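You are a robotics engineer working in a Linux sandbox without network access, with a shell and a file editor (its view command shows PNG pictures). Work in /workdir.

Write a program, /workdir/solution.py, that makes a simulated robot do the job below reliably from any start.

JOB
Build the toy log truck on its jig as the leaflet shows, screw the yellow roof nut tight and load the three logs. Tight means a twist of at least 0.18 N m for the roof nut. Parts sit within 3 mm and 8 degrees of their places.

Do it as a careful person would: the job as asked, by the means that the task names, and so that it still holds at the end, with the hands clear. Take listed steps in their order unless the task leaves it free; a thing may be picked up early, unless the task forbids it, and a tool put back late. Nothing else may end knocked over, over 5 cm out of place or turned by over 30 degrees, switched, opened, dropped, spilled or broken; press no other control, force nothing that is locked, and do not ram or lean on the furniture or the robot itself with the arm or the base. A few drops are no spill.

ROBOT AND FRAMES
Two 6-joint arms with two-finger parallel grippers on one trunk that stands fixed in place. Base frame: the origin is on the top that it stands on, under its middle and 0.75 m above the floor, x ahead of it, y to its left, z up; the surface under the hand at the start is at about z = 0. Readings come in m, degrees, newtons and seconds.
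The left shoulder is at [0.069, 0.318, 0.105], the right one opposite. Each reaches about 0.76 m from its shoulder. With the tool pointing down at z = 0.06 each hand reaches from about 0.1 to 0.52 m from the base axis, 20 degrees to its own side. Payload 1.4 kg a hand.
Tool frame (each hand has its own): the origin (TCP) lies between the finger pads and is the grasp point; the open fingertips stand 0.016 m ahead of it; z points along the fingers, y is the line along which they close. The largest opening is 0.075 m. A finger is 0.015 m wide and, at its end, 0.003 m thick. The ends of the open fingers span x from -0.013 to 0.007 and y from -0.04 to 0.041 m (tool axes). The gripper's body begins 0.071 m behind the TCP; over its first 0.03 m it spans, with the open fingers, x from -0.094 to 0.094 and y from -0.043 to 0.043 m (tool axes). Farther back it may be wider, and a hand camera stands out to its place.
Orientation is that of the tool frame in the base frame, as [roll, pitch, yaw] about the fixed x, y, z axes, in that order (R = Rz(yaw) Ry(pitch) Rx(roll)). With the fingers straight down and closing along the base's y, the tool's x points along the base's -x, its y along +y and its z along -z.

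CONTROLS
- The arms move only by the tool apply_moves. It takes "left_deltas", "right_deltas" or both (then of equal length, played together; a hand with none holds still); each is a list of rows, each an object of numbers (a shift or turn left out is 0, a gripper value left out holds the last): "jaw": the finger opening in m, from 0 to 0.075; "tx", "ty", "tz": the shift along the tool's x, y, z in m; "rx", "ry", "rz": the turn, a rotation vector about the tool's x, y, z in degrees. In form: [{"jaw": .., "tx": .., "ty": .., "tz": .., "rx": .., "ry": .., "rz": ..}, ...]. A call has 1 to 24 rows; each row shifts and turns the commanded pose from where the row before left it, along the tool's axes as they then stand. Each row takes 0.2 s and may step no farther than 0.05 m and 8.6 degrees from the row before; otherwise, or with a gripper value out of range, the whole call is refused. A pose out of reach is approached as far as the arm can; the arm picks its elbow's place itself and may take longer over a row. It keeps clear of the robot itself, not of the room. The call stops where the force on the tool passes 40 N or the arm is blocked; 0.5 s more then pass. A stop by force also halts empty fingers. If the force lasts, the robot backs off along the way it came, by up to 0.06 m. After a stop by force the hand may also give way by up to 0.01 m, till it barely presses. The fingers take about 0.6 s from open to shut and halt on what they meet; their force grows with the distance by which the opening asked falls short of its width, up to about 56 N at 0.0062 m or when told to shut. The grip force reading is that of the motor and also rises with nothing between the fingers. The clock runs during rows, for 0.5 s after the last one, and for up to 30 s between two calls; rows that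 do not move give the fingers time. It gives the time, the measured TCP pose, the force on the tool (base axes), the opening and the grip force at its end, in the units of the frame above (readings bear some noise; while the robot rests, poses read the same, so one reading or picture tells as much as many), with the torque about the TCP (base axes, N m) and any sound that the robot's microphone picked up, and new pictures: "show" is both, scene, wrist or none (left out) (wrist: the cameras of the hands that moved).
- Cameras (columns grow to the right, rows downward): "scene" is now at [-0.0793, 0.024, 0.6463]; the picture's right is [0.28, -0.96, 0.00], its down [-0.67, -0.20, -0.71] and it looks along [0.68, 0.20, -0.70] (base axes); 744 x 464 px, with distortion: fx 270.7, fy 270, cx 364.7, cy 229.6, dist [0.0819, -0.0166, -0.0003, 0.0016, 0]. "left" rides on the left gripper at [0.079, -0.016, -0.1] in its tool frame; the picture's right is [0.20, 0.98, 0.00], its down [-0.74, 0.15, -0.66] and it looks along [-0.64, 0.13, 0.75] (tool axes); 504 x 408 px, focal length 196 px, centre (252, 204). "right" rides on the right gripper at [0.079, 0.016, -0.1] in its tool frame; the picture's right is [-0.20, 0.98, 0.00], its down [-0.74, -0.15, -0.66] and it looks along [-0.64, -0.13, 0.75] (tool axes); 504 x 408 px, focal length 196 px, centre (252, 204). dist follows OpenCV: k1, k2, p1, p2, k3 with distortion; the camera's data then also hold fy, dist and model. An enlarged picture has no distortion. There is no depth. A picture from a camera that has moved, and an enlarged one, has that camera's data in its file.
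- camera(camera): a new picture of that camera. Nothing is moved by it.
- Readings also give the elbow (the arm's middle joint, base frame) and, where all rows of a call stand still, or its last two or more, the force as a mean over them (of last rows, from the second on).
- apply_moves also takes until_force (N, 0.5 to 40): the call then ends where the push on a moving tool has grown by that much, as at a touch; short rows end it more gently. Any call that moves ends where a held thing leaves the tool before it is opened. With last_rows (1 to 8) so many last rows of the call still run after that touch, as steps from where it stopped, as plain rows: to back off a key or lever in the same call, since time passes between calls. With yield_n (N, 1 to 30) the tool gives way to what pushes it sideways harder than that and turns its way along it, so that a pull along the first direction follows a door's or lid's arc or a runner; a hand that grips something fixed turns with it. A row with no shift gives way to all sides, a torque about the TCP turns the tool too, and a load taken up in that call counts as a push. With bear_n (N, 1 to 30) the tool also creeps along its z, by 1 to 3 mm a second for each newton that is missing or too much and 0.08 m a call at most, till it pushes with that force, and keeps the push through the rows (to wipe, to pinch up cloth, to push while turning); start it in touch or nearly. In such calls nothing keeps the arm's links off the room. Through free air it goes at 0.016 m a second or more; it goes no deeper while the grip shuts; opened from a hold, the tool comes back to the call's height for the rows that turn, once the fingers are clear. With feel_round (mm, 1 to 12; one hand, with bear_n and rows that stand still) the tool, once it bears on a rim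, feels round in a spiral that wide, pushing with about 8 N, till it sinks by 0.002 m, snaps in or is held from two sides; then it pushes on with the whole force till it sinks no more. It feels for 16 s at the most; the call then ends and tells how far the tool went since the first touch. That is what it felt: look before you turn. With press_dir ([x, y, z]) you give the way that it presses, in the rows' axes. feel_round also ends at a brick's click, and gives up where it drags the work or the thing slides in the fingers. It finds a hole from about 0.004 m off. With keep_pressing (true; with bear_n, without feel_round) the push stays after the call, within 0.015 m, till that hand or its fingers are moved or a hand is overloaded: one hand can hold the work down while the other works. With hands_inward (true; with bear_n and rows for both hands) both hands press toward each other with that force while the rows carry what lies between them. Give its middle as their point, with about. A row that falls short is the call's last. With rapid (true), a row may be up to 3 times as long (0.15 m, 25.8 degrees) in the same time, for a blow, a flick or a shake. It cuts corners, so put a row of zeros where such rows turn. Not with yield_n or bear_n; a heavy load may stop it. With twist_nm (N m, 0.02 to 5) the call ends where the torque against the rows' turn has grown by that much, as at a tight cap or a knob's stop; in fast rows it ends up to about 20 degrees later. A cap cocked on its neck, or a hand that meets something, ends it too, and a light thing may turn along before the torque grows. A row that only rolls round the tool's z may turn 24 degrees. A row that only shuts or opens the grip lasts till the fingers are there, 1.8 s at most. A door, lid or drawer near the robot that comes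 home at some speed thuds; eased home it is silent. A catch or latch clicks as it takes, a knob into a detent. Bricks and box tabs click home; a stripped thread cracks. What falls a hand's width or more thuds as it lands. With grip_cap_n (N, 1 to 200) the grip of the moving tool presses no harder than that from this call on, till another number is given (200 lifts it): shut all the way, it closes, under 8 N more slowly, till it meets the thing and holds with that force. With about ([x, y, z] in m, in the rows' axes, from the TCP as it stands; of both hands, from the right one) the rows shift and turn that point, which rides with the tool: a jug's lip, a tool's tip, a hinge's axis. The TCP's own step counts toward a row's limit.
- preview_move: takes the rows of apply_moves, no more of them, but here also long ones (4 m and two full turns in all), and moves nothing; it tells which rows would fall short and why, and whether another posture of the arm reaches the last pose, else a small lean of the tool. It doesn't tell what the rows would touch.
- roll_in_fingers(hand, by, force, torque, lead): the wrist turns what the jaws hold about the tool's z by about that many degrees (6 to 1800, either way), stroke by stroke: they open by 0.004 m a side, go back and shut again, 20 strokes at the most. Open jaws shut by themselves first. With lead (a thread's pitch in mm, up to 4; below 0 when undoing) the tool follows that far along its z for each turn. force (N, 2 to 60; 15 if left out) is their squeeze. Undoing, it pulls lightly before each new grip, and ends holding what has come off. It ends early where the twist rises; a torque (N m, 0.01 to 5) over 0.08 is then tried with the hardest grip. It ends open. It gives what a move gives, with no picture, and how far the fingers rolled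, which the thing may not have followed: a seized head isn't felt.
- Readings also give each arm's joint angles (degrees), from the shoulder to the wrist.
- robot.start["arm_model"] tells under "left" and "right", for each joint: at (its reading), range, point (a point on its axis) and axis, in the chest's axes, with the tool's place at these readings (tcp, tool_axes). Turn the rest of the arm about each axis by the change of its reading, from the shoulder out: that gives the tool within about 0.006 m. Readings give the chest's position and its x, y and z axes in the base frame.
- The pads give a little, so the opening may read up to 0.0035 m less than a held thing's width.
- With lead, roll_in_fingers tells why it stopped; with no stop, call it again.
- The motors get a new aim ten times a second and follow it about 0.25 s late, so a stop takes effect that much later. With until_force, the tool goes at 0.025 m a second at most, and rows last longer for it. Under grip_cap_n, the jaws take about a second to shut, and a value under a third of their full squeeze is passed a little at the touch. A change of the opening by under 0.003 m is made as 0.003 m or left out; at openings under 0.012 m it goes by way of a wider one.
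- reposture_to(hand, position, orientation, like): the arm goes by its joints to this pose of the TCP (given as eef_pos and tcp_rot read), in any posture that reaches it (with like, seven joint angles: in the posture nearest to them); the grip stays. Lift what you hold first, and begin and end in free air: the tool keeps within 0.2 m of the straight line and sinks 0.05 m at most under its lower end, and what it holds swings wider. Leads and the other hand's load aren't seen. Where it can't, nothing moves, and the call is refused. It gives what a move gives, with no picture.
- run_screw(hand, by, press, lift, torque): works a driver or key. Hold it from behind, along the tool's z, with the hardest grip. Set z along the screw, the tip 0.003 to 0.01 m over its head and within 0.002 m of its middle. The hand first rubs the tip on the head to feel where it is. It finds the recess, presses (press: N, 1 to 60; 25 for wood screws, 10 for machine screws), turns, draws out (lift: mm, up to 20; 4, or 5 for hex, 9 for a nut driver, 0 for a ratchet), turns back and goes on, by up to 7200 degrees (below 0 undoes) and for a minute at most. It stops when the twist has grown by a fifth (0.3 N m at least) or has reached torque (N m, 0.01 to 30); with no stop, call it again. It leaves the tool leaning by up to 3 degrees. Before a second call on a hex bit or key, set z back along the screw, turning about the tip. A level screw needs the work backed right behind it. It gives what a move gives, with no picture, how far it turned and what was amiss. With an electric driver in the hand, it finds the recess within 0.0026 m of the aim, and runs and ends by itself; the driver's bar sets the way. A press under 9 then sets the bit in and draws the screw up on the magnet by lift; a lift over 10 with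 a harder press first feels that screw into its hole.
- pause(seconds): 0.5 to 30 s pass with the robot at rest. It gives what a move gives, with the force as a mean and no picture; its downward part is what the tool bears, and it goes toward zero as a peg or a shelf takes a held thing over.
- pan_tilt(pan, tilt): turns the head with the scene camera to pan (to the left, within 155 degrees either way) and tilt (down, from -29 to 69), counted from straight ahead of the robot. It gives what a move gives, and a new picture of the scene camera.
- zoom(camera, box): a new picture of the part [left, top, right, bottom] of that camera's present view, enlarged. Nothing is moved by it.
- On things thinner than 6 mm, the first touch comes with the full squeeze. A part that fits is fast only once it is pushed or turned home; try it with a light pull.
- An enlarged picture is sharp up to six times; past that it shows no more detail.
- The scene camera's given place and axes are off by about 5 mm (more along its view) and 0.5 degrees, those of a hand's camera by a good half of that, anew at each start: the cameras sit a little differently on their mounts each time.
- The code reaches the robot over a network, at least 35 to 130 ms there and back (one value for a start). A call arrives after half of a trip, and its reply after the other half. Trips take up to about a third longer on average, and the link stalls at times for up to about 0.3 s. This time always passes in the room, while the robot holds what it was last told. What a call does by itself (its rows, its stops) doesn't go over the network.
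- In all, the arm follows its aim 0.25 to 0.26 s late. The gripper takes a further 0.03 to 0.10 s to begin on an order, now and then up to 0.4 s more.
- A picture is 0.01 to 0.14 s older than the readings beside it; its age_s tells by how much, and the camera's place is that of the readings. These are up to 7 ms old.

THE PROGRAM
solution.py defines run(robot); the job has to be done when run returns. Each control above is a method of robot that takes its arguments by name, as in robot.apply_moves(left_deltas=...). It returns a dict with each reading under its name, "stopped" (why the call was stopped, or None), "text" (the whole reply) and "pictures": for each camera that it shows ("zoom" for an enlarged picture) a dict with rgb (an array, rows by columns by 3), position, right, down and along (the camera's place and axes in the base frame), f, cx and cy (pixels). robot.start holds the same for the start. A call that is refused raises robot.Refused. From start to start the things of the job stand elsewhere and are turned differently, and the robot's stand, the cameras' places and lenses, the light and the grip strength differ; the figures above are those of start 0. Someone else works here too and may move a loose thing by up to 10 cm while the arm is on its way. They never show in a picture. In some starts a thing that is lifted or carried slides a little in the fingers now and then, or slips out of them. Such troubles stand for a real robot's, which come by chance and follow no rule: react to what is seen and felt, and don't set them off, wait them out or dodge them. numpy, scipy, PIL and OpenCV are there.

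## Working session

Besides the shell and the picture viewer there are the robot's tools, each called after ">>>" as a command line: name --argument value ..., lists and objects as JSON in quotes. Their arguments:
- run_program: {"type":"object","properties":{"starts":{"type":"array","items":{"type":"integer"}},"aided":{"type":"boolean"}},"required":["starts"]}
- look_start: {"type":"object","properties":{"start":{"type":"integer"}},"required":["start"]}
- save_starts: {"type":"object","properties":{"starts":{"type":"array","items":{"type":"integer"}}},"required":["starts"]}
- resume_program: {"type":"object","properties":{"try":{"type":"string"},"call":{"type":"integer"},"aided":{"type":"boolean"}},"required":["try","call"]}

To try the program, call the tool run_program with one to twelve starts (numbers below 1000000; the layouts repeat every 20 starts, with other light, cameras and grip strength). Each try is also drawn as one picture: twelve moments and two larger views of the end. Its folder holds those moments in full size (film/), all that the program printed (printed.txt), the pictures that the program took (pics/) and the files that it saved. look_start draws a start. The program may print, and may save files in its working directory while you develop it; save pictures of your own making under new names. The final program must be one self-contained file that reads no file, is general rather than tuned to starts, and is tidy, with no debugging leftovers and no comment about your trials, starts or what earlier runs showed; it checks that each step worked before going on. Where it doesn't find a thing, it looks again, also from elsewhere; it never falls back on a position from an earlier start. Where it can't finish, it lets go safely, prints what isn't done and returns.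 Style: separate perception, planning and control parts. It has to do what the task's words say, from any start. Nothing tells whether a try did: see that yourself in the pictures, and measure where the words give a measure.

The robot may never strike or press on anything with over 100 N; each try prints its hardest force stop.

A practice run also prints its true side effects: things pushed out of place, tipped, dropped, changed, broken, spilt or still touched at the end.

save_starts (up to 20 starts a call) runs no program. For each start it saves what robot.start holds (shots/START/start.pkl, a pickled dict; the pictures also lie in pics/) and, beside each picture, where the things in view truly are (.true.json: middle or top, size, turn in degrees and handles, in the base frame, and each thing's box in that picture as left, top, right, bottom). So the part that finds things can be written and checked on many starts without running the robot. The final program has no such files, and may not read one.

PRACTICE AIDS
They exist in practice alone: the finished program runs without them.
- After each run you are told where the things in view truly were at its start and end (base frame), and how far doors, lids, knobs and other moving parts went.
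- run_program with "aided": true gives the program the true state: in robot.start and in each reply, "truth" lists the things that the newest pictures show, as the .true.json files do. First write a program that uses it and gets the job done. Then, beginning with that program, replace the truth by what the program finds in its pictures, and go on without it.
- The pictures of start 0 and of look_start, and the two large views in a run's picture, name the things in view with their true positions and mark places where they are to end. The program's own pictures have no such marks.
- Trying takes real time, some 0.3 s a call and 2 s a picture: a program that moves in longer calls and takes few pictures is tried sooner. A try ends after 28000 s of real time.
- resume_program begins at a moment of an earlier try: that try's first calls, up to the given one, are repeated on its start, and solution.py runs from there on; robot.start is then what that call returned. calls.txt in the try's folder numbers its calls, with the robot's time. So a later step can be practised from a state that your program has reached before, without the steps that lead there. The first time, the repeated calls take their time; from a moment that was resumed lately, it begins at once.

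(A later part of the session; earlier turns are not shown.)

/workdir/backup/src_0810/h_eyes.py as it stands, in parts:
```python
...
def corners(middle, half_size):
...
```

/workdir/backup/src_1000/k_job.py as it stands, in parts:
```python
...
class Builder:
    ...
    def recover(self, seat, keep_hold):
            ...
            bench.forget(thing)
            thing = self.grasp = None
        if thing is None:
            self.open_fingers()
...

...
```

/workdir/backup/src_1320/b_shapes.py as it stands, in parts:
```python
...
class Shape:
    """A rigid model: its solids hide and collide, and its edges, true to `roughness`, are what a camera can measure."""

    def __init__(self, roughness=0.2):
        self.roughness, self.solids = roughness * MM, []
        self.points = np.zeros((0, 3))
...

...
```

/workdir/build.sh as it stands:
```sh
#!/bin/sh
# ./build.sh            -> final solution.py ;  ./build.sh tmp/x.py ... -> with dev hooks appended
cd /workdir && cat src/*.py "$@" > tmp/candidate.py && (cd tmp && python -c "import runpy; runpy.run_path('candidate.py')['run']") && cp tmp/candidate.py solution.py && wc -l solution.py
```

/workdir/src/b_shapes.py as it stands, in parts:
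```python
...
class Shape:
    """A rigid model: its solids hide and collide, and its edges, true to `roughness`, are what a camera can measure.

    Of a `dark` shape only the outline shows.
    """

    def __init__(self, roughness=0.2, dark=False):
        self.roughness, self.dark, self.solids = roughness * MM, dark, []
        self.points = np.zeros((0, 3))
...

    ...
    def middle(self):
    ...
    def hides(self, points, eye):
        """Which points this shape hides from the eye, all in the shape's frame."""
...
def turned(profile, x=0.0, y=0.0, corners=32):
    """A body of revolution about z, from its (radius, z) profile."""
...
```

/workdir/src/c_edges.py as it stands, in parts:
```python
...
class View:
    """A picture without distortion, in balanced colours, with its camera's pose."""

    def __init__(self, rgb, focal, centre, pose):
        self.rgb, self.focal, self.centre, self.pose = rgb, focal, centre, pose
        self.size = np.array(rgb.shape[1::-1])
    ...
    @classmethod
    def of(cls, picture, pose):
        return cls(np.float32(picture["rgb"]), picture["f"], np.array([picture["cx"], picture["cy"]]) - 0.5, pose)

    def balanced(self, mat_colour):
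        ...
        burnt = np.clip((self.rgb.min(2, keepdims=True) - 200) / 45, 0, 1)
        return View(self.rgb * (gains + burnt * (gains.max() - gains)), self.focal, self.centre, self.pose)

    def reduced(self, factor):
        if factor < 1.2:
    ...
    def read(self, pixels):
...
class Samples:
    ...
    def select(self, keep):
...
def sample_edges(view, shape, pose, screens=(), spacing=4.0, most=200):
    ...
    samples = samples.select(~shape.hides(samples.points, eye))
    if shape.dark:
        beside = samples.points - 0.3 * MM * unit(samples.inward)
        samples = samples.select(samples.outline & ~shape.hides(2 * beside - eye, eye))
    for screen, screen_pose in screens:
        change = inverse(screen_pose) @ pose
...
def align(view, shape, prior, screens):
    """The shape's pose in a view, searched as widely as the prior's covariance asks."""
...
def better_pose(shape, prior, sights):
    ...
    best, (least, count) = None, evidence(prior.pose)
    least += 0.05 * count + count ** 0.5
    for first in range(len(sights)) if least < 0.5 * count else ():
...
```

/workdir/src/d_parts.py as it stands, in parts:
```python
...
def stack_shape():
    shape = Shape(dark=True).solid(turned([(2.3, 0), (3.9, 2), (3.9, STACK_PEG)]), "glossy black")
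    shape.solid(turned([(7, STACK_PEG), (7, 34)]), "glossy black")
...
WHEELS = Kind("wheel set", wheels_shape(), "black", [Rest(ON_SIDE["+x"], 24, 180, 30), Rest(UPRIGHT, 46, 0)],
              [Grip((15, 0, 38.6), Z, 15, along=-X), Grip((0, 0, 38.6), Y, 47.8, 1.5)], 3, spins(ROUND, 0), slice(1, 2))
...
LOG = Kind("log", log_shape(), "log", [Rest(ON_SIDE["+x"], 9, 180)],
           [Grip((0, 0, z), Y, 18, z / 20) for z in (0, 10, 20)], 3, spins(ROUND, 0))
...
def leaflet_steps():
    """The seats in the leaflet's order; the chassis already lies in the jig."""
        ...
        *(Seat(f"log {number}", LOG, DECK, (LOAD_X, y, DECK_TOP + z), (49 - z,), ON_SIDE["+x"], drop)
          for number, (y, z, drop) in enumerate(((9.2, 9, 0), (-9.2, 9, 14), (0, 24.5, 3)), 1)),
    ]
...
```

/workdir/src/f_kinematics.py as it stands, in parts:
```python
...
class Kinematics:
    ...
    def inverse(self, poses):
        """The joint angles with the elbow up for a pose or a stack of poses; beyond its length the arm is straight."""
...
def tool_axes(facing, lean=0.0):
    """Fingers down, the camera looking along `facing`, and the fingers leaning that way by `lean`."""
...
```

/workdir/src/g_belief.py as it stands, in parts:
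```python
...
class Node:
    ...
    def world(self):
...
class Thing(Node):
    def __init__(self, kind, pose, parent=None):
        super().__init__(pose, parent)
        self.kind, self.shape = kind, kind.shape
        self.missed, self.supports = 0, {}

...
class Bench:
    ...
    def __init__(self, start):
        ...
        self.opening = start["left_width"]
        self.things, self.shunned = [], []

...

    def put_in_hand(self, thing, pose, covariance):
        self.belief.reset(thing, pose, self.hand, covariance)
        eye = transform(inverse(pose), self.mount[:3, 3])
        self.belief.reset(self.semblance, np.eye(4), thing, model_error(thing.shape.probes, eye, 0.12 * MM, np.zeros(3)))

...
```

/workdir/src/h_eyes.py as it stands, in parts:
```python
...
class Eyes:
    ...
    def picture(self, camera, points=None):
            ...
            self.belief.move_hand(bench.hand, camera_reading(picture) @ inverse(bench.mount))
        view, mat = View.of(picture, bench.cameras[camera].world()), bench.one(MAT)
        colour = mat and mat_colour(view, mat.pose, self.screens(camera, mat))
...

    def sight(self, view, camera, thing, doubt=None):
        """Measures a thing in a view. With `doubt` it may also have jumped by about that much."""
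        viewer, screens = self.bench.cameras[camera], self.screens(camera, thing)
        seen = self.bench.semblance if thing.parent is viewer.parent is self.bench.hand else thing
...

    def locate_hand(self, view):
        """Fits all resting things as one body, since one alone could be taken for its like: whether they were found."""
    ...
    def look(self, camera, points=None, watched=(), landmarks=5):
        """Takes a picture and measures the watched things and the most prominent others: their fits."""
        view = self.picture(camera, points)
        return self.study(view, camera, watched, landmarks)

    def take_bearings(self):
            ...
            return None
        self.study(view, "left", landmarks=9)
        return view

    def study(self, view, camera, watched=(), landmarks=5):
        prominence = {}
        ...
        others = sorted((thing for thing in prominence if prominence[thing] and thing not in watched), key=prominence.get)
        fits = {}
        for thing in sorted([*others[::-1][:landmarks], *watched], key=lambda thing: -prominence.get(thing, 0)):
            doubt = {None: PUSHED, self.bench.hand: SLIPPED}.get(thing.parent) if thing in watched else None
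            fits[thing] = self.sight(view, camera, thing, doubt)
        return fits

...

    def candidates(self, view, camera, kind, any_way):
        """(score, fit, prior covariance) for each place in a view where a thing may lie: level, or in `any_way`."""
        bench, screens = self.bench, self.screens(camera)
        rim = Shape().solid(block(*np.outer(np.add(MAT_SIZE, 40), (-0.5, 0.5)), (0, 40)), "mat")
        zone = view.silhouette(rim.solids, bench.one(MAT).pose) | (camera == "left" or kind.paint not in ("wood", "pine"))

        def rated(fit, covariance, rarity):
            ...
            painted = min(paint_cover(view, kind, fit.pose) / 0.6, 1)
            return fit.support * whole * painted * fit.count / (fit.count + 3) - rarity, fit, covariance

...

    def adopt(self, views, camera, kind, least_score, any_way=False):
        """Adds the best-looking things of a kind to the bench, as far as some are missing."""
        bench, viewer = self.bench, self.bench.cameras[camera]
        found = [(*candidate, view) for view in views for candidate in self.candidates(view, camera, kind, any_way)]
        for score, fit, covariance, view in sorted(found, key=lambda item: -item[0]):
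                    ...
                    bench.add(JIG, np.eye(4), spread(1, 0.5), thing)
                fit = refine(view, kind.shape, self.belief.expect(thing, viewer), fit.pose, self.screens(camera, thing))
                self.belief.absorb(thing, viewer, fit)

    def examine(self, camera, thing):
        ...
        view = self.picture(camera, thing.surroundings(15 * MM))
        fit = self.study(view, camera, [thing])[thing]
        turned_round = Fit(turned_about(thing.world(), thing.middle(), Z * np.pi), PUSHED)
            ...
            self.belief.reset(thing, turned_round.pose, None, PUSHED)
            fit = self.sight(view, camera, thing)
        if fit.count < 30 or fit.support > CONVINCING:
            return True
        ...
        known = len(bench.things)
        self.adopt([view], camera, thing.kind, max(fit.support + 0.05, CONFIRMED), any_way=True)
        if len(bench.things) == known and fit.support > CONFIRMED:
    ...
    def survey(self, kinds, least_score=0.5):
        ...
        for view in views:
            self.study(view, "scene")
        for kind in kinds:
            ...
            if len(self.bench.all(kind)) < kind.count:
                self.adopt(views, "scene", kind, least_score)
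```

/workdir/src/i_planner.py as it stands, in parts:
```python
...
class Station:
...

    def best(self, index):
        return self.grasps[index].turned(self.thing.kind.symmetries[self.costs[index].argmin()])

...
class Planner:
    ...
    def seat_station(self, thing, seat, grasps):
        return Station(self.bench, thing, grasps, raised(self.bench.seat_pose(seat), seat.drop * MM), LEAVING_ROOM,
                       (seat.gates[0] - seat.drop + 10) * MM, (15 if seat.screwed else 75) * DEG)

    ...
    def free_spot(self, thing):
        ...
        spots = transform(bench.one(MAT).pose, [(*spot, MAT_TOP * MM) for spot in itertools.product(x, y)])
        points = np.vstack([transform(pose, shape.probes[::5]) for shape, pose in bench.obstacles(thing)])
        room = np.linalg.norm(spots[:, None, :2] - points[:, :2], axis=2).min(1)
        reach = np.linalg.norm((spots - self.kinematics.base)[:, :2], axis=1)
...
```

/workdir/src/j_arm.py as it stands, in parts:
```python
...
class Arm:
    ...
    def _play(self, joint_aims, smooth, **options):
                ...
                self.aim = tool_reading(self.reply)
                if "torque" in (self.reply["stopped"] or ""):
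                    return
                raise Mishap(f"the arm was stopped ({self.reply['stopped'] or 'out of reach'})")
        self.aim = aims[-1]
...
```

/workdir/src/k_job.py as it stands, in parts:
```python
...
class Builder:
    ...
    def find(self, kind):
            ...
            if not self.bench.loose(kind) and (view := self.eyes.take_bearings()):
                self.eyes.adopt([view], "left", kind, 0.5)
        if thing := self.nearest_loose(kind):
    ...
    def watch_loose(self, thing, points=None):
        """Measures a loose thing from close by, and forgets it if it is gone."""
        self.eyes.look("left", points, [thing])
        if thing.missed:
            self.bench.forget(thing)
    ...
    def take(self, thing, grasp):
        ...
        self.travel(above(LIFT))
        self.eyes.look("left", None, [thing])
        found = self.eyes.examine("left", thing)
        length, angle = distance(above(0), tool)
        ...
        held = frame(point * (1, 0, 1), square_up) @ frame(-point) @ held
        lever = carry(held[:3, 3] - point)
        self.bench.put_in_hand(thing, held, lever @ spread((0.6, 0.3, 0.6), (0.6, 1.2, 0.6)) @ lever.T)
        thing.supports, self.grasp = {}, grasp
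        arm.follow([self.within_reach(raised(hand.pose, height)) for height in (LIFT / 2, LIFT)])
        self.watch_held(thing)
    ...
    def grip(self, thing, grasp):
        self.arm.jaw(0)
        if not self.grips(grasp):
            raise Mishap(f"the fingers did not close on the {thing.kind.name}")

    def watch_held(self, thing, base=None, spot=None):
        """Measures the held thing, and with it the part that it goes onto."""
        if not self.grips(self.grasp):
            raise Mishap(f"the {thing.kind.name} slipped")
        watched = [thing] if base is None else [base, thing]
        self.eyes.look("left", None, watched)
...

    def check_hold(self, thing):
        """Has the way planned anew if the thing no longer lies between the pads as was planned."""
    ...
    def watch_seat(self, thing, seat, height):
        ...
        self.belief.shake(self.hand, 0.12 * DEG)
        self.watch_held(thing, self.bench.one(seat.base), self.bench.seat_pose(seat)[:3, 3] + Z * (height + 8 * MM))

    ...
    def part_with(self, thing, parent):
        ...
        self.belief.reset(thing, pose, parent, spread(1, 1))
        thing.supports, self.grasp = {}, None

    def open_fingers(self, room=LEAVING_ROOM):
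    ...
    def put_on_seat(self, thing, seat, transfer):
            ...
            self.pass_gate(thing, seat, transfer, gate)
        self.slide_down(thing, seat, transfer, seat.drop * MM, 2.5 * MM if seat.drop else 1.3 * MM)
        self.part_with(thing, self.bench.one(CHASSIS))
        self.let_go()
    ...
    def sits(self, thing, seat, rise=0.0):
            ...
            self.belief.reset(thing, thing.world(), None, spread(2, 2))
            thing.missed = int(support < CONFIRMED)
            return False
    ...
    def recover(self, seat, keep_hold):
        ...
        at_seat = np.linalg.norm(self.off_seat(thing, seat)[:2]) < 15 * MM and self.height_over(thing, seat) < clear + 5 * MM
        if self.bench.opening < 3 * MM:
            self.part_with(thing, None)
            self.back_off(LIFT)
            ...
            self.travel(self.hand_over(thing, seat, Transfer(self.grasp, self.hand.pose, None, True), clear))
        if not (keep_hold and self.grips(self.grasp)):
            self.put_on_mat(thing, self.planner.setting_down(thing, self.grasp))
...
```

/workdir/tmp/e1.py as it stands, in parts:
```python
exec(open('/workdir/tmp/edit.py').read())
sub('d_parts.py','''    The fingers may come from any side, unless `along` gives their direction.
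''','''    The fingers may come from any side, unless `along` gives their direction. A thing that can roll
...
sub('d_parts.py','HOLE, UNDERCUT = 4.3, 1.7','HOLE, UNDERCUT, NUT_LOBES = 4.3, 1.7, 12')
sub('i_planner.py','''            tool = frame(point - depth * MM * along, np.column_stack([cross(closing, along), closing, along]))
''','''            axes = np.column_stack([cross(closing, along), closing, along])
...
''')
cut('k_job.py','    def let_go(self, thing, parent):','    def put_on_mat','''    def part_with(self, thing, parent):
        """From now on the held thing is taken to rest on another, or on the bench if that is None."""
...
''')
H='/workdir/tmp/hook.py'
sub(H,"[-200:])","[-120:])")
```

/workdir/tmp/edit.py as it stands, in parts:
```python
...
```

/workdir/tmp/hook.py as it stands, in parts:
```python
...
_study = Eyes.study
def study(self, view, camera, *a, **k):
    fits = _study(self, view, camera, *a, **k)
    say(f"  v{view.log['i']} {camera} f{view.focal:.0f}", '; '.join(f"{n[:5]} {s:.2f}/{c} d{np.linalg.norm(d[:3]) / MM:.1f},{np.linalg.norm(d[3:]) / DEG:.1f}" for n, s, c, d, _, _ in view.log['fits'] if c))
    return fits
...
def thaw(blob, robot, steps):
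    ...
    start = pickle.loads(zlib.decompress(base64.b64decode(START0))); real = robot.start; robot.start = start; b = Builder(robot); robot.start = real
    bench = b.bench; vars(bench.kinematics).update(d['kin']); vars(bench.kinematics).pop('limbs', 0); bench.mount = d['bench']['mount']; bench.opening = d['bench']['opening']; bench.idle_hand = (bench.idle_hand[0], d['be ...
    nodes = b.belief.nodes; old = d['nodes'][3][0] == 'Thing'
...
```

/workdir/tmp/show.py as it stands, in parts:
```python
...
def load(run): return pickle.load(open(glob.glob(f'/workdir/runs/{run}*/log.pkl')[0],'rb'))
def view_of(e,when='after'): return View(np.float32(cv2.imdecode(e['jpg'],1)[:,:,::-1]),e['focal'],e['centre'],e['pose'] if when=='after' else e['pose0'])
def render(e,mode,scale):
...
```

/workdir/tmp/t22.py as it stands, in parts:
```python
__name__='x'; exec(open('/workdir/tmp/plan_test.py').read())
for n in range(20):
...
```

```bash
cd /workdir; python3 - <<'E'
exec(open('/workdir/tmp/edit.py').read())
sub('b_shapes.py','''can measure.

    Of a `dark` shape only the outline shows.
    """

    def __init__(self, roughness=0.2, dark=False):
        self.roughness, self.dark, self.solids = roughness * MM, dark, []''','''can measure."""

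    def __init__(self, roughness=0.2):
        self.roughness, self.solids = roughness * MM, []''')
sub('c_edges.py','''    if shape.dark:
        beside = samples.points - 0.3 * MM * unit(samples.inward)
        samples = samples.select(samples.outline & ~shape.hides(2 * beside - eye, eye))
''','')
sub('d_parts.py','Shape(dark=True)','Shape()')
sub('c_edges.py','least += 0.05 * count + count ** 0.5','least += 0.04 * count + 0.8 * count ** 0.5')
# views know their camera
sub('c_edges.py','''    """A picture without distortion, in balanced colours, with its camera's pose."""

    def __init__(self, rgb, focal, centre, pose):
        self.rgb, self.focal, self.centre, self.pose = rgb, focal, centre, pose''','''    """A picture without distortion, in balanced colours, with its camera's name and pose."""

    def __init__(self, rgb, focal, centre, pose, camera=None):
        self.rgb, self.focal, self.centre, self.pose, self.camera = rgb, focal, centre, pose, camera''')
sub('c_edges.py','''    def of(cls, picture, pose):
        return cls(np.float32(picture["rgb"]), picture["f"], np.array([picture["cx"], picture["cy"]]) - 0.5, pose)''','''    def of(cls, picture, pose, camera):
        return cls(np.float32(picture["rgb"]), picture["f"], np.array([picture["cx"], picture["cy"]]) - 0.5, pose, camera)''')
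sub('c_edges.py','self.focal, self.centre, self.pose)\n\n    def reduced','self.focal, self.centre, self.pose, self.camera)\n\n    def reduced')
sub('g_belief.py','''        self.kind, self.shape = kind, kind.shape
        self.missed, self.supports = 0, {}''','''        self.kind, self.shape, self.missed = kind, kind.shape, False''')
sub('g_belief.py','self.things, self.shunned = [], []','self.things, self.shunned, self.chocks = [], [], []')
sub('g_belief.py','''    def put_in_hand(self, thing, pose, covariance):
        self.belief.reset(thing, pose, self.hand, covariance)
''','''    def put_in_hand(self, thing, pose, covariance):
        """Takes a thing to be held at a pose in the tool frame; the covariance is that of a step about the TCP."""
        self.belief.reset(thing, pose, self.hand, carry(pose[:3, 3]) @ covariance @ carry(pose[:3, 3]).T)
''')
s=open('/workdir/src/h_eyes.py').read()
a=s.index('    def sight('); b=s.index('    def locate_hand')
s=s[:a]+'''    def sight(self, view, thing):
        """Measures a thing in a view."""
        viewer = self.bench.cameras[view.camera]
        seen = self.bench.semblance if thing.parent is viewer.parent is self.bench.hand else thing
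        view.pose = viewer.world()
        fit = align(view, thing.shape, self.belief.expect(seen, viewer), self.screens(view.camera, thing))
        if fit.support > CONFIRMED:
            self.belief.absorb(seen, viewer, fit)
            thing.missed = False
        elif fit.count > 40 and fit.support < 0.25:
            thing.missed = True
        view.pose = viewer.world()
        return fit

    def watch(self, thing, views, *others):
        """Measures a loose or held thing, which may have jumped, in views that were taken together: its fits."""
        bench, held = self.bench, thing.parent is self.bench.hand
        fits = [self.study(view, [*others, thing], 5 if len(views) == 1 else 3)[thing] for view in views]
        for view in views:
            view.pose = bench.cameras[view.camera].world()
        axes = block_diag(*[bench.hand.pose[:3, :3]] * 2) @ carry(thing.pose[:3, 3])
        prior = self.belief.expect(thing, bench.cameras[views[0].camera])
        prior.spread += axes @ SLIPPED @ axes.T if held else PUSHED
        pose = better_pose(thing.shape, prior, [(view, self.screens(view.camera, thing)) for view in views])
        if pose is None:
            return fits
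        if held:
            bench.put_in_hand(thing, inverse(bench.hand.pose) @ pose, SLIPPED / 9)
        else:
            self.belief.reset(thing, pose, None, PUSHED / 4)
        return [self.sight(view, thing) for view in views]

'''+s[b:]
for x,y in (('View.of(picture, bench.cameras[camera].world())','View.of(picture, bench.cameras[camera].world(), camera)'),
 ('''        view = self.picture(camera, points)
        return self.study(view, camera, watched, landmarks)''','''        return self.study(self.picture(camera, points), watched, landmarks)'''),
 ('self.study(view, "left", landmarks=9)','self.study(view, landmarks=9)'),
 ('def study(self, view, camera, watched=(), landmarks=5):','def study(self, view, watched=(), landmarks=5):'),
 ('''        fits = {}
        for thing in sorted([*others[::-1][:landmarks], *watched], key=lambda thing: -prominence.get(thing, 0)):
            doubt = {None: PUSHED, self.bench.hand: SLIPPED}.get(thing.parent) if thing in watched else None
            fits[thing] = self.sight(view, camera, thing, doubt)
        return fits''','''        things = sorted([*others[::-1][:landmarks], *watched], key=lambda thing: -prominence.get(thing, 0))
        return {thing: self.sight(view, thing) for thing in things}'''),
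 ('def candidates(self, view, camera, kind, any_way):','def candidates(self, view, kind, any_way):'),
 ('bench, screens = self.bench, self.screens(camera)','bench, screens = self.bench, self.screens(view.camera)'),
 ('| (camera == "left" or','| (view.camera == "left" or'),
 ('''            return fit.support * whole''','''            near = np.linalg.norm(fit.pose[:3, 3] - bench.kinematics.base) < 0.8
            return fit.support * near * whole'''),
 ('def adopt(self, views, camera, kind, least_score, any_way=False):','def adopt(self, views, kind, least_score, any_way=False):'),
 ('''        bench, viewer = self.bench, self.bench.cameras[camera]
        found = [(*candidate, view) for view in views for candidate in self.candidates(view, camera, kind, any_way)]''','''        bench, viewer = self.bench, self.bench.cameras[views[0].camera]
        found = [(*candidate, view) for view in views for candidate in self.candidates(view, kind, any_way)]'''),
 ('fit.pose, self.screens(camera, thing))\n                self.belief.absorb','fit.pose, self.screens(view.camera, thing))\n                self.belief.absorb'),
 ('fit = self.study(view, camera, [thing])[thing]','fit, = self.watch(thing, [view])'),
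 ('fit = self.sight(view, camera, thing)\n        if fit.count < 30','fit = self.sight(view, thing)\n        if fit.count < 30'),
 ('self.adopt([view], camera, thing.kind','self.adopt([view], thing.kind'),
 ('self.study(view, "scene")','self.study(view)'),
 ('self.adopt(views, "scene", kind, least_score)','self.adopt(views, kind, least_score)'),
 ):
    assert s.count(x)==1,x
    s=s.replace(x,y)
open('/workdir/src/h_eyes.py','w').write(s)
K='k_job.py'
sub(K,'self.eyes.adopt([view], "left", kind, 0.5)','self.eyes.adopt([view], kind, 0.5)')
sub(K,'''        self.eyes.look("left", points, [thing])
        if thing.missed:''','''        self.eyes.watch(thing, [self.eyes.picture("left", points)])
        if thing.missed:''')
sub(K,'''        self.eyes.look("left", None, [thing])
        found =''','''        self.eyes.watch(thing, [self.eyes.picture("left")])
        found =''')
sub(K,'''        lever = carry(held[:3, 3] - point)
        self.bench.put_in_hand(thing, held, lever @ spread((0.6, 0.3, 0.6), (0.6, 1.2, 0.6)) @ lever.T)
        thing.supports, self.grasp = {}, grasp
''','''        if thing.kind in (WHEELS, LOG):
            self.bench.chocks.append((thing.shape, thing.world()))
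        self.bench.put_in_hand(thing, held, spread((0.6, 0.3, 0.6), (0.6, 1.2, 0.6)))
        self.grasp = grasp
''')
cut(K,'        watched = [thing] if base is None','    def check_hold','''        views, others = [self.eyes.picture("left")], ()
        if seat is not None:
            spot, others = self.bench.seat_pose(seat)[:3, 3] + Z * (height + 8 * MM), [self.bench.one(seat.base)]
            views += [self.eyes.picture("left", corners(spot, 0.022)), self.eyes.picture("scene", corners(spot, 0.05))]
        fits = [fit for fit in self.eyes.watch(thing, views, *others) if fit.count > 30]
        thing.missed = bool(fits) and max(fit.support for fit in fits) < 0.3
        if thing.missed:
            raise Mishap(f"the {thing.kind.name} is no longer between the fingers as it was")

''')
sub(K,'''    def watch_held(self, thing, base=None, spot=None):
        """Measures the held thing, and with it the part that it goes onto."""''','''    def watch_held(self, thing, seat=None, height=0.0):
        """Measures the held thing, and if it is at some height above a seat, also the part that it goes onto."""''')
sub(K,'self.watch_held(thing, self.bench.one(seat.base), self.bench.seat_pose(seat)[:3, 3] + Z * (height + 8 * MM))','self.watch_held(thing, seat, height)')
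sub(K,'        thing.supports, self.grasp = {}, None\n','        self.grasp = None\n')
sub(K,'''            self.eyes.look("left", None, [thing])
            self.arm.lower(above(height), stride, give)''','''            self.eyes.watch(thing, [self.eyes.picture("left")])
            self.arm.lower(above(height), stride, give)''')
sub(K,'thing.missed = int(support < CONFIRMED)','thing.missed = support < CONFIRMED')
sub(K,'''        if self.bench.opening < 3 * MM:
            self.part_with''','''        self.arm.jaw(0)
        if self.bench.opening < 3 * MM:
            self.part_with''')
sub(K,'if not (keep_hold and self.grips(self.grasp)):','if thing.missed or not (keep_hold and self.grips(self.grasp)):')
sub('j_arm.py','''                if "torque" in (self.reply["stopped"] or ""):
                    return
                raise Mishap(f"the arm was stopped ({self.reply['stopped'] or 'out of reach'})")''','''                reason = self.reply["stopped"] or "out of reach"
                if "torque" in reason:
                    return
                if "left the tool" in reason and self.bench.held():
                    self.bench.held().missed = True
                raise Mishap(f"the arm was stopped ({reason})")''')
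P='i_planner.py'
sub(P,'for shape, pose in bench.obstacles(thing)])\n        room','for shape, pose in bench.obstacles(thing) + bench.chocks])\n        room')
sub(P,'''        return Station(self.bench, thing, grasps, raised(self.bench.seat_pose(seat), seat.drop * MM), LEAVING_ROOM,
                       (seat.gates[0] - seat.drop + 10) * MM, (15 if seat.screwed else 75) * DEG)''','''        station = Station(self.bench, thing, grasps, raised(self.bench.seat_pose(seat), seat.drop * MM), LEAVING_ROOM,
                          (seat.gates[0] - seat.drop + 10) * MM, (15 if seat.screwed else 75) * DEG)
        if seat.screwed:
            station.prefer_long_strokes()
        return station''')
sub(P,'''    def best(self, index):
        return self.grasps[index].turned(''','''    def prefer_long_strokes(self):
        """For a round thing that is to be turned: a grasp costs more for each turn of it nearby that is out of reach."""
        self.costs += 0.25 * sum(np.isinf(np.roll(self.costs, steps, 1)) for steps in range(-7, 8))
        self.least = self.costs.min(1)

    def best(self, index):
        return self.grasps[index].turned(''')
h=open('/workdir/tmp/hook.py').read()
for x,y in (('''def sight(self, view, camera, thing, doubt=None):
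    prior = self.belief.expect(thing, self.bench.cameras[camera])
    f = _sight(self, view, camera, thing, doubt)''','''def sight(self, view, thing):
    prior = self.belief.expect(thing, self.bench.cameras[view.camera])
    f = _sight(self, view, thing)'''),('''def study(self, view, camera, *a, **k):
    fits = _study(self, view, camera, *a, **k)
    say(f"  v{view.log['i']} {camera}''','''_better = better_pose
def better_pose(shape, prior, sights):
    p = _better(shape, prior, sights)
    if p is not None: say('JUMP', mm(difference(p @ frame(shape.middle), prior.pose @ frame(shape.middle))))
    return p
def study(self, view, *a, **k):
    fits = _study(self, view, *a, **k)
    say(f"  v{view.log['i']} {view.camera}'''),
 ("bench.mount = d['bench']['mount'];","bench.mount = d['bench']['mount']; bench.chocks = d['bench'].get('chocks', []);")):
    assert x in h,x
    h=h.replace(x,y)
open('/workdir/tmp/hook.py','w').write(h)
E
grep -n "View(" src/*.py; grep -n "def view_of" tmp/show.py; sed -i "s/e\['pose'\] if when=='after' else e\['pose0'\])/e['pose'] if when=='after' else e['pose0'],e['camera'])/" tmp/show.py; W=170 sh tmp/lg.sh 027_start10 440 490 | grep -v "move 1 " | head -24;  W=170 sh tmp/lg.sh 027_start10 1095 1130 | grep -v "move 1 " | tail -14; W=170 sh tmp/lg.sh 027_start10 1238 1250
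```

```text
src/c_edges.py:39:        return View(self.rgb * (gains + burnt * (gains.max() - gains)), self.focal, self.centre, self.pose, self.camera)
src/c_edges.py:45:        return View(rgb, self.focal / factor, (self.centre + 0.5) / factor - 0.5, self.pose)
5:def view_of(e,when='after'): return View(np.float32(cv2.imdecode(e['jpg'],1)[:,:,::-1]),e['focal'],e['centre'],e['pose'] if when=='after' else e['pose0'])
c443] seat h 78.0 lead 77.3 [1.7,-1.0,77.3,0.4,-0.2,0.1] in hand [1.3,-0.1,-0.4,0,0.1,0.2]
c447] seat h 78.0 lead 78.0 [1.5,-0.6,78.0,0.3,-0.2,0.1] in hand [1.3,-0.1,-0.4,0,0.1,0.2]
c451] seat h 78.0 lead 78.0 [1.6,0,78.0,0.3,-0.1,0.1] in hand [1.3,-0.1,-0.3,0,0.1,0.2]
c455] seat h 78.0 lead 78.1 [0.6,0.4,78.1,-0.2,0,0.1] in hand [1.3,-0.1,-0.3,-0.1,0.1,0.2]
c456] wiggle 23 (349,288,167) face -90 lean 10 miss [-0.7,0.1,-7.1,0.2,1.1,0.3] F [-0.1,-1.7,3.4] g 
c459] seat h 68.0 lead 74.4 [1.0,0.5,74.4,1.3,-0.2,-0.3] in hand [1.3,0,-0.3,-0.1,0.1,0.2]
c464] seat h 78.0 lead 77.7 [0.3,0.3,77.7,0.1,0,-0.1] in hand [1.3,0,-0.3,-0.1,0.1,0.2]
c465] wiggle 23 (350,288,167) face -90 lean 9 miss [-1.4,0.3,-8.7,0.1,1.4,0] F [0.4,-1.4,4.7] g 
c468] seat h 68.0 lead 74.4 [1.6,1.6,74.4,1.6,-0.2,0] in hand [1.3,0,-0.3,-0.1,0.1,0.2]
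c474] seat h 78.0 lead 77.7 [1.4,1.5,77.7,0.1,0,0.0] in hand [1.3,0,-0.3,-0.1,0.1,0.2]
c479] seat h 78.0 lead 78.5 [1.2,0,78.5,0.1,0,0] in hand [1.3,0,-0.3,-0.1,0.1,0.2]
c483] seat h 78.0 lead 78.4 [1.2,0,78.4,0.1,0,0] in hand [1.3,0,-0.3,-0.1,0.1,0.2]
c484] wiggle 23 (348,289,166) face -91 lean 10 miss [0.2,-0.5,-9.4,0.3,2.1,0.3] F [-1.2,-1.0,4.5] g 
c487] seat h 68.0 lead 74.3 [0.7,-0.2,74.3,2.3,-0.2,-0.2] in hand [1.3,0,-0.2,-0.1,0.1,0.2]
c488] MISHAP in pass_gate the cab does not go in
c488] RECOVER True
c489] move 2 (347,288,177) face -90 lean 9 miss [1.3,0.1,1.1,0.1,0.3,0] F [-3.0,-0.2,-4.1] 
c489] ===== cab cpu 141 wall 925
c489] plan HELD (347,289,177) face -90 lean 9 -> (348,289,93) face 90 lean 9 direct w 54 cost 0.2
c1109] seat h 43.0 lead 43.1 [0.1,-0.7,43.1,0,-0.2,-0.2] in hand [2.2,0.1,1.6,0,-0.3,-0.3]
c1110] wiggle 23 (357,384,114) face 88 lean 1 miss [1.9,1.0,-0.2,0.1,-0.3,0] F [-2.3,-0.7,-0.7] g 
c1113] seat h 33.0 lead 34.0 [-0.1,-2.8,34.0,0,-0.2,0.2] in hand [2.2,0,1.6,0,-0.3,-0.3]
c1118] seat h 9.0 lead 11.2 [-0.3,-1.0,11.2,0,-0.1,0.2] in hand [2.2,0,1.6,0,-0.3,-0.2]
c1119] wiggle 23 (357,384,80) face 88 lean 0 miss [2.3,0.7,-3.8,0,-0.3,0] F [-0.3,-0.2,1.6] g 
c1122] seat h 0.0 lead 0.2 [0.6,-2.9,0.2,0,-0.2,0] in hand [2.2,0,1.6,0,-0.3,-0.3]
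c1124] jaw 0.024 0.0238
c1125] move 4 (355,383,115) face 88 lean 1 miss [1.6,1.3,1.0,0.2,-0.4,0] F [0,0.4,-1.1] 
c1128] CHECK False log 1 [0.7,-3.3,-0.1,0,0.0,-0.2]
c1128] MISHAP in install the log 1 does not sit in its place
c1128] RECOVER True
c1129] jaw 0.031 0.0307
c1130] move 4 (354,384,155) face 88 lean 1 miss [1.9,0.2,-0.7,0.1,-0.1,-0.1] F [-3.4,-2.8,-3.7] 
c1130] ===== log 1 cpu 236 wall 2023
c1238] jaw 0.033 0.0327
c1240] move 116 (420,-35,72) face -90 lean 11 miss [-5.6,3.6,-1.1,0.9,0.5,0] F [5.3,-6.9,3.0] 
c1242] examine left True yaw 14
c1243] move 1 (417,-35,71) face -90 lean 10 miss [-2.3,4.0,-0.7,0.4,0.5,0.3] F [-1.1,2.1,-0.5] 
c1244] move 1 (417,-34,70) face -90 lean 10 miss [-1.9,2.5,0.3,0.1,0.3,0] F [2.9,-3.8,1.0] 
c1245] move 1 (416,-33,71) face -90 lean 10 miss [-1.4,1.8,-0.4,0.2,0.3,-0.1] F [3.4,-2.3,1.2] 
c1246] move 1 (414,-33,54) face -90 lean 10 miss [0.8,2.1,1.8,0.2,0.2,0.1] F [5.7,-5.1,2.5] g 
c1247] move 1 (415,-31,42) face -90 lean 10 miss [-0.4,0,-1.0,0.3,0.4,-0.1] F [4.9,-4.3,1.0] g 
c1249] move 1 (416,-33,36) face -90 lean 10 miss [-1.1,2.2,-5.5,0.5,0.5,0] F [-6.0,5.1,-1.0] g 
c1249] MISHAP in take the fingers met something on their way to the log
c1249] RECOVER True
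c1250] jaw 0.04 0.0396
```

```bash
cd /workdir; python3 - <<'E'
exec(open('/workdir/tmp/edit.py').read())
K='k_job.py'
sub(K,'''        self.slide_down(thing, seat, transfer, seat.drop * MM, 2.5 * MM if seat.drop else 1.3 * MM)
''','''        if seat.drop:
            self.slide_down(thing, seat, transfer, seat.drop * MM + HOVER, 2.5 * MM)
            self.line_up(thing, seat, transfer, seat.drop * MM)
        else:
            self.slide_down(thing, seat, transfer, 0.0, 1.3 * MM)
''')
sub('d_parts.py','((9.2, 9, 0), (-9.2','((9.2, 9, 2), (-9.2')
E
./build.sh tmp/hook.py; python3 -m pyflakes solution.py 2>/dev/null | head; cat tmp/plan_test.py | head -30
```

```text
2527 solution.py
exec(open('/workdir/tmp/lib.py').read())
np.set_printoptions(precision=0)
NAMES={'wheel set':WHEELS,'truck deck':DECK,'truck cab':CAB,'truck hood':HOOD,'cab roof':ROOF,'exhaust stack':STACK,'load stake':STAKE,'toy log':LOG,'roof nut':NUT}
def true_bench(n):
    b=Bench(pickle.load(open(f'/workdir/shots/{n}/start.pkl','rb'))); c=spread(1,1)
    b.add(MAT,P(.352,.331,0,0),c); b.add(LEAFLET,P(.55,.586,0,0),c); ch=b.add(CHASSIS,P(.342,.332,.025,-90),c); b.add(JIG,np.eye(4),c,ch); b.add(RACK,P(.347,.08,.011,0),c)
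    T=json.load(open(f'/workdir/shots/{n}/pics/000_scene.true.json'))['things']
    for t in T:
        k=NAMES.get(t['name']); x,y,z=t['centre']
        if k is None: continue
        if k is WHEELS: ax=ON_SIDE['+x']
        elif k is LOG: ax=rotation(Z*np.pi/2)@ON_SIDE['+x']
        else: ax=rotation(Z*t['yaw']*DEG)@rotation(Y*t['tilt']*DEG)
        b.add(k,frame(np.array([x,y,z])-ax@k.shape.middle,ax),c)
    return b
def descr(b,p):
    q=b.kinematics.inverse(p); return f"face{np.arctan2(-p[1,0],-p[0,0])/DEG:5.0f} lean{np.arccos(-p[2,2])/DEG*np.sign(-p[2,0]+1e-9):4.0f} z{p[2,3]/MM:4.0f} m{b.kinematics.margin(q)/DEG:3.0f}"
def teleport(b,p): b.belief.move_hand(b.hand,p)
def simulate(n,verbose=True,only=None):
    b=true_bench(n); pl=Planner(b); teleport(b,frame([.3,.3,.2],tool_axes(0,.3))); out=[]
    for seat in leaflet_steps():
        loose=[t for t in b.all(seat.kind) if t.parent is None]
        if not loose: print(n,'no',seat.name); continue
        t=loose[0]
        for hop in range(4):
            t0=time.time(); tr=pl.transfer(t,seat); t1=time.time()
            if tr is None: print(n,seat.name,'NO PLAN',f'{t1-t0:.1f}s'); break
            tool=t.world()@tr.grasp.tool; b.opening=tr.grasp.opening(TAKING_ROOM)
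            r1=pl.route(raised(tool,LIFT)); teleport(b,raised(tool,LIFT)); t.pose,t.parent=inverse(tr.grasp.tool),b.hand; b.opening=tr.grasp.width
            r2=pl.route(raised(tr.hand,tr.lift)); teleport(b,tr.hand); t.pose,t.parent=t.world(),None; teleport(b,raised(tr.hand,tr.lift))
```

```bash
cd /workdir; python3 - <<'E'
s=open('/workdir/tmp/plan_test.py').read()
s=s[:s.index('def simulate')]+'''
def simulate(n,verbose=False):
    b=true_bench(n); pl=Planner(b); teleport(b,frame([.3,.3,.2],tool_axes(0,.3))); out=[]
    for seat in leaflet_steps():
        loose=b.loose(seat.kind)
        if not loose:
            out.append(f'[no {seat.name}]'); b.add(seat.kind,seat.pose if seat.base is CHASSIS else inverse(b.one(CHASSIS).world())@b.seat_pose(seat),spread(1,1),b.one(CHASSIS)); continue
        t=min(loose,key=lambda t:np.linalg.norm(t.middle()-b.kinematics.base))
        for hop in range(4):
            t0=time.time()
            try:
                tr=pl.transfer(t,seat); t1=time.time()
                tool=t.world()@tr.grasp.tool; b.opening=tr.grasp.opening(TAKING_ROOM)
                up=pl.leaned(raised(tool,LIFT),raised(tool,LIFT)[:3,3],2*DEG)
                pl.route(up); teleport(b,up)
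                if t.kind in (WHEELS,LOG): b.chocks.append((t.shape,t.world()))
                t.pose,t.parent=inverse(tr.grasp.tool),b.hand; b.opening=tr.grasp.width
                over=raised(tr.hand,(seat.gates[0]+10-seat.drop)*MM if tr.direct else LIFT); over=pl.leaned(over,over[:3,3],2*DEG)
                pl.route(over); teleport(b,tr.hand); t.pose,t.parent=t.world(),None; teleport(b,over)
            except Mishap as m: out.append(f'{seat.name}: {m} {time.time()-t0:.0f}s'); break
            if verbose or not tr.direct or t1-t0>15: out.append(f"{seat.name} {'direct' if tr.direct else 'STOP'+str((t.middle()[:2]/MM).round())} {descr(b,tool)} {t1-t0:.0f}s")
            if seat.screwed and tr.direct: out.append(f'stroke {np.degrees(pl.stroke(tr.hand,t.middle()))} lean {np.degrees(np.arccos(-tr.hand[2,2])):.0f}')
            if tr.direct: break
        t.pose,t.parent=inverse(b.one(CHASSIS).world())@b.seat_pose(seat),b.one(CHASSIS)
    print(n,' | '.join(out).replace('  ',' '),flush=True)
if __name__=='__main__':
    for n in sys.argv[1:]: simulate(int(n))
'''
open('/workdir/tmp/plan_test.py','w').write(s)
E
(timeout 560 python3 tmp/plan_test.py 0 1 2 3 4 5 6 7 8 9 > tmp/o1.txt 2>&1 &  timeout 560 python3 tmp/plan_test.py 10 11 12 13 14 15 16 17 18 19 > tmp/o2.txt 2>&1; wait); cat tmp/o1.txt tmp/o2.txt | cut -c1-330
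```

```text
0 stroke [-96. 112.] lean 10
1 stroke [-92. 108.] lean 10
2 stroke [-92. 108.] lean 10
3 stroke [-92. 108.] lean 10
4 stroke [-96. 108.] lean 10
5 stroke [-116.  88.] lean 0
6 stroke [-92. 108.] lean 10
7 roof nut STOP[470. 306.] face -93 lean -31 z 25 m 22 1s | roof nut STOP[470. 306.] face  51 lean  5 z 33 m 27 1s | roof nut STOP[470. 306.] face  51 lean  5 z 33 m 27 1s | roof nut STOP[470. 306.] face  51 lean  5 z 33 m 27 1s
8 deck STOP[467. 301.] face  97 lean 27 z 29 m 17 2s | [no roof nut]
9 stroke [-96. 112.] lean 10
10 stroke [-92. 108.] lean 10
11 stroke [-8. 44.] lean 10
12 stroke [-92. 108.] lean 10
13 stroke [-92. 108.] lean 10
14 stroke [-92. 108.] lean 10
15 stroke [-96. 112.] lean 10
16 roof nut STOP[427. 567.] face -61 lean 10 z 25 m 29 1s | roof nut STOP[432. 564.] face  90 lean 10 z 32 m 22 1s | roof nut STOP[432. 564.] face  30 lean 10 z 32 m 25 1s | roof nut STOP[432. 564.] face  30 lean 10 z 32 m 25 1s
17 stroke [-92. 108.] lean 10
18 stroke [-92. 108.] lean 10
19 stroke [-92. 108.] lean 10
```

```bash
cd /workdir; python3 - <<'E'
exec(open('/workdir/tmp/edit.py').read())
sub('i_planner.py','''        self.costs += 0.25 * sum(np.isinf(np.roll(self.costs, steps, 1)) for steps in range(-7, 8))
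''','''        barred = sum(np.isinf(np.roll(self.costs, steps, 1)) for steps in range(-7, 8))
        self.costs += np.where(barred > 4, np.inf, 0.25 * barred)
''')
s=open('/workdir/tmp/plan_test.py').read()
s=s.replace("            if tr.direct: break","            if tr.direct: break\n            r=max(t.kind.rests,key=lambda r:r.axes[2]@t.pose[2,:3]); t.pose=frame(np.r_[t.pose[:2,3],(MAT_TOP+r.height)*MM],rotation_between(t.pose[:3,:3]@r.axes[2],Z)@t.pose[:3,:3])")
open('/workdir/tmp/plan_test.py','w').write(s)
E
(timeout 560 python3 tmp/plan_test.py 7 11 > tmp/o1.txt 2>&1 &  timeout 560 python3 tmp/plan_test.py 16 13 > tmp/o2.txt 2>&1; wait); cat tmp/o1.txt tmp/o2.txt | cut -c1-330; ./build.sh tmp/hook.py
```

```text
7 roof nut STOP[470. 306.] face -93 lean -31 z 25 m 22 1s | stroke [-96. 112.] lean 10
11 roof nut STOP[467. 301.] face  57 lean -10 z 30 m 10 1s | stroke [-92. 108.] lean 10
16 roof nut STOP[427. 567.] face -61 lean 10 z 25 m 29 1s | stroke [-92. 108.] lean 10
13 stroke [-92. 108.] lean 10
2528 solution.py
```

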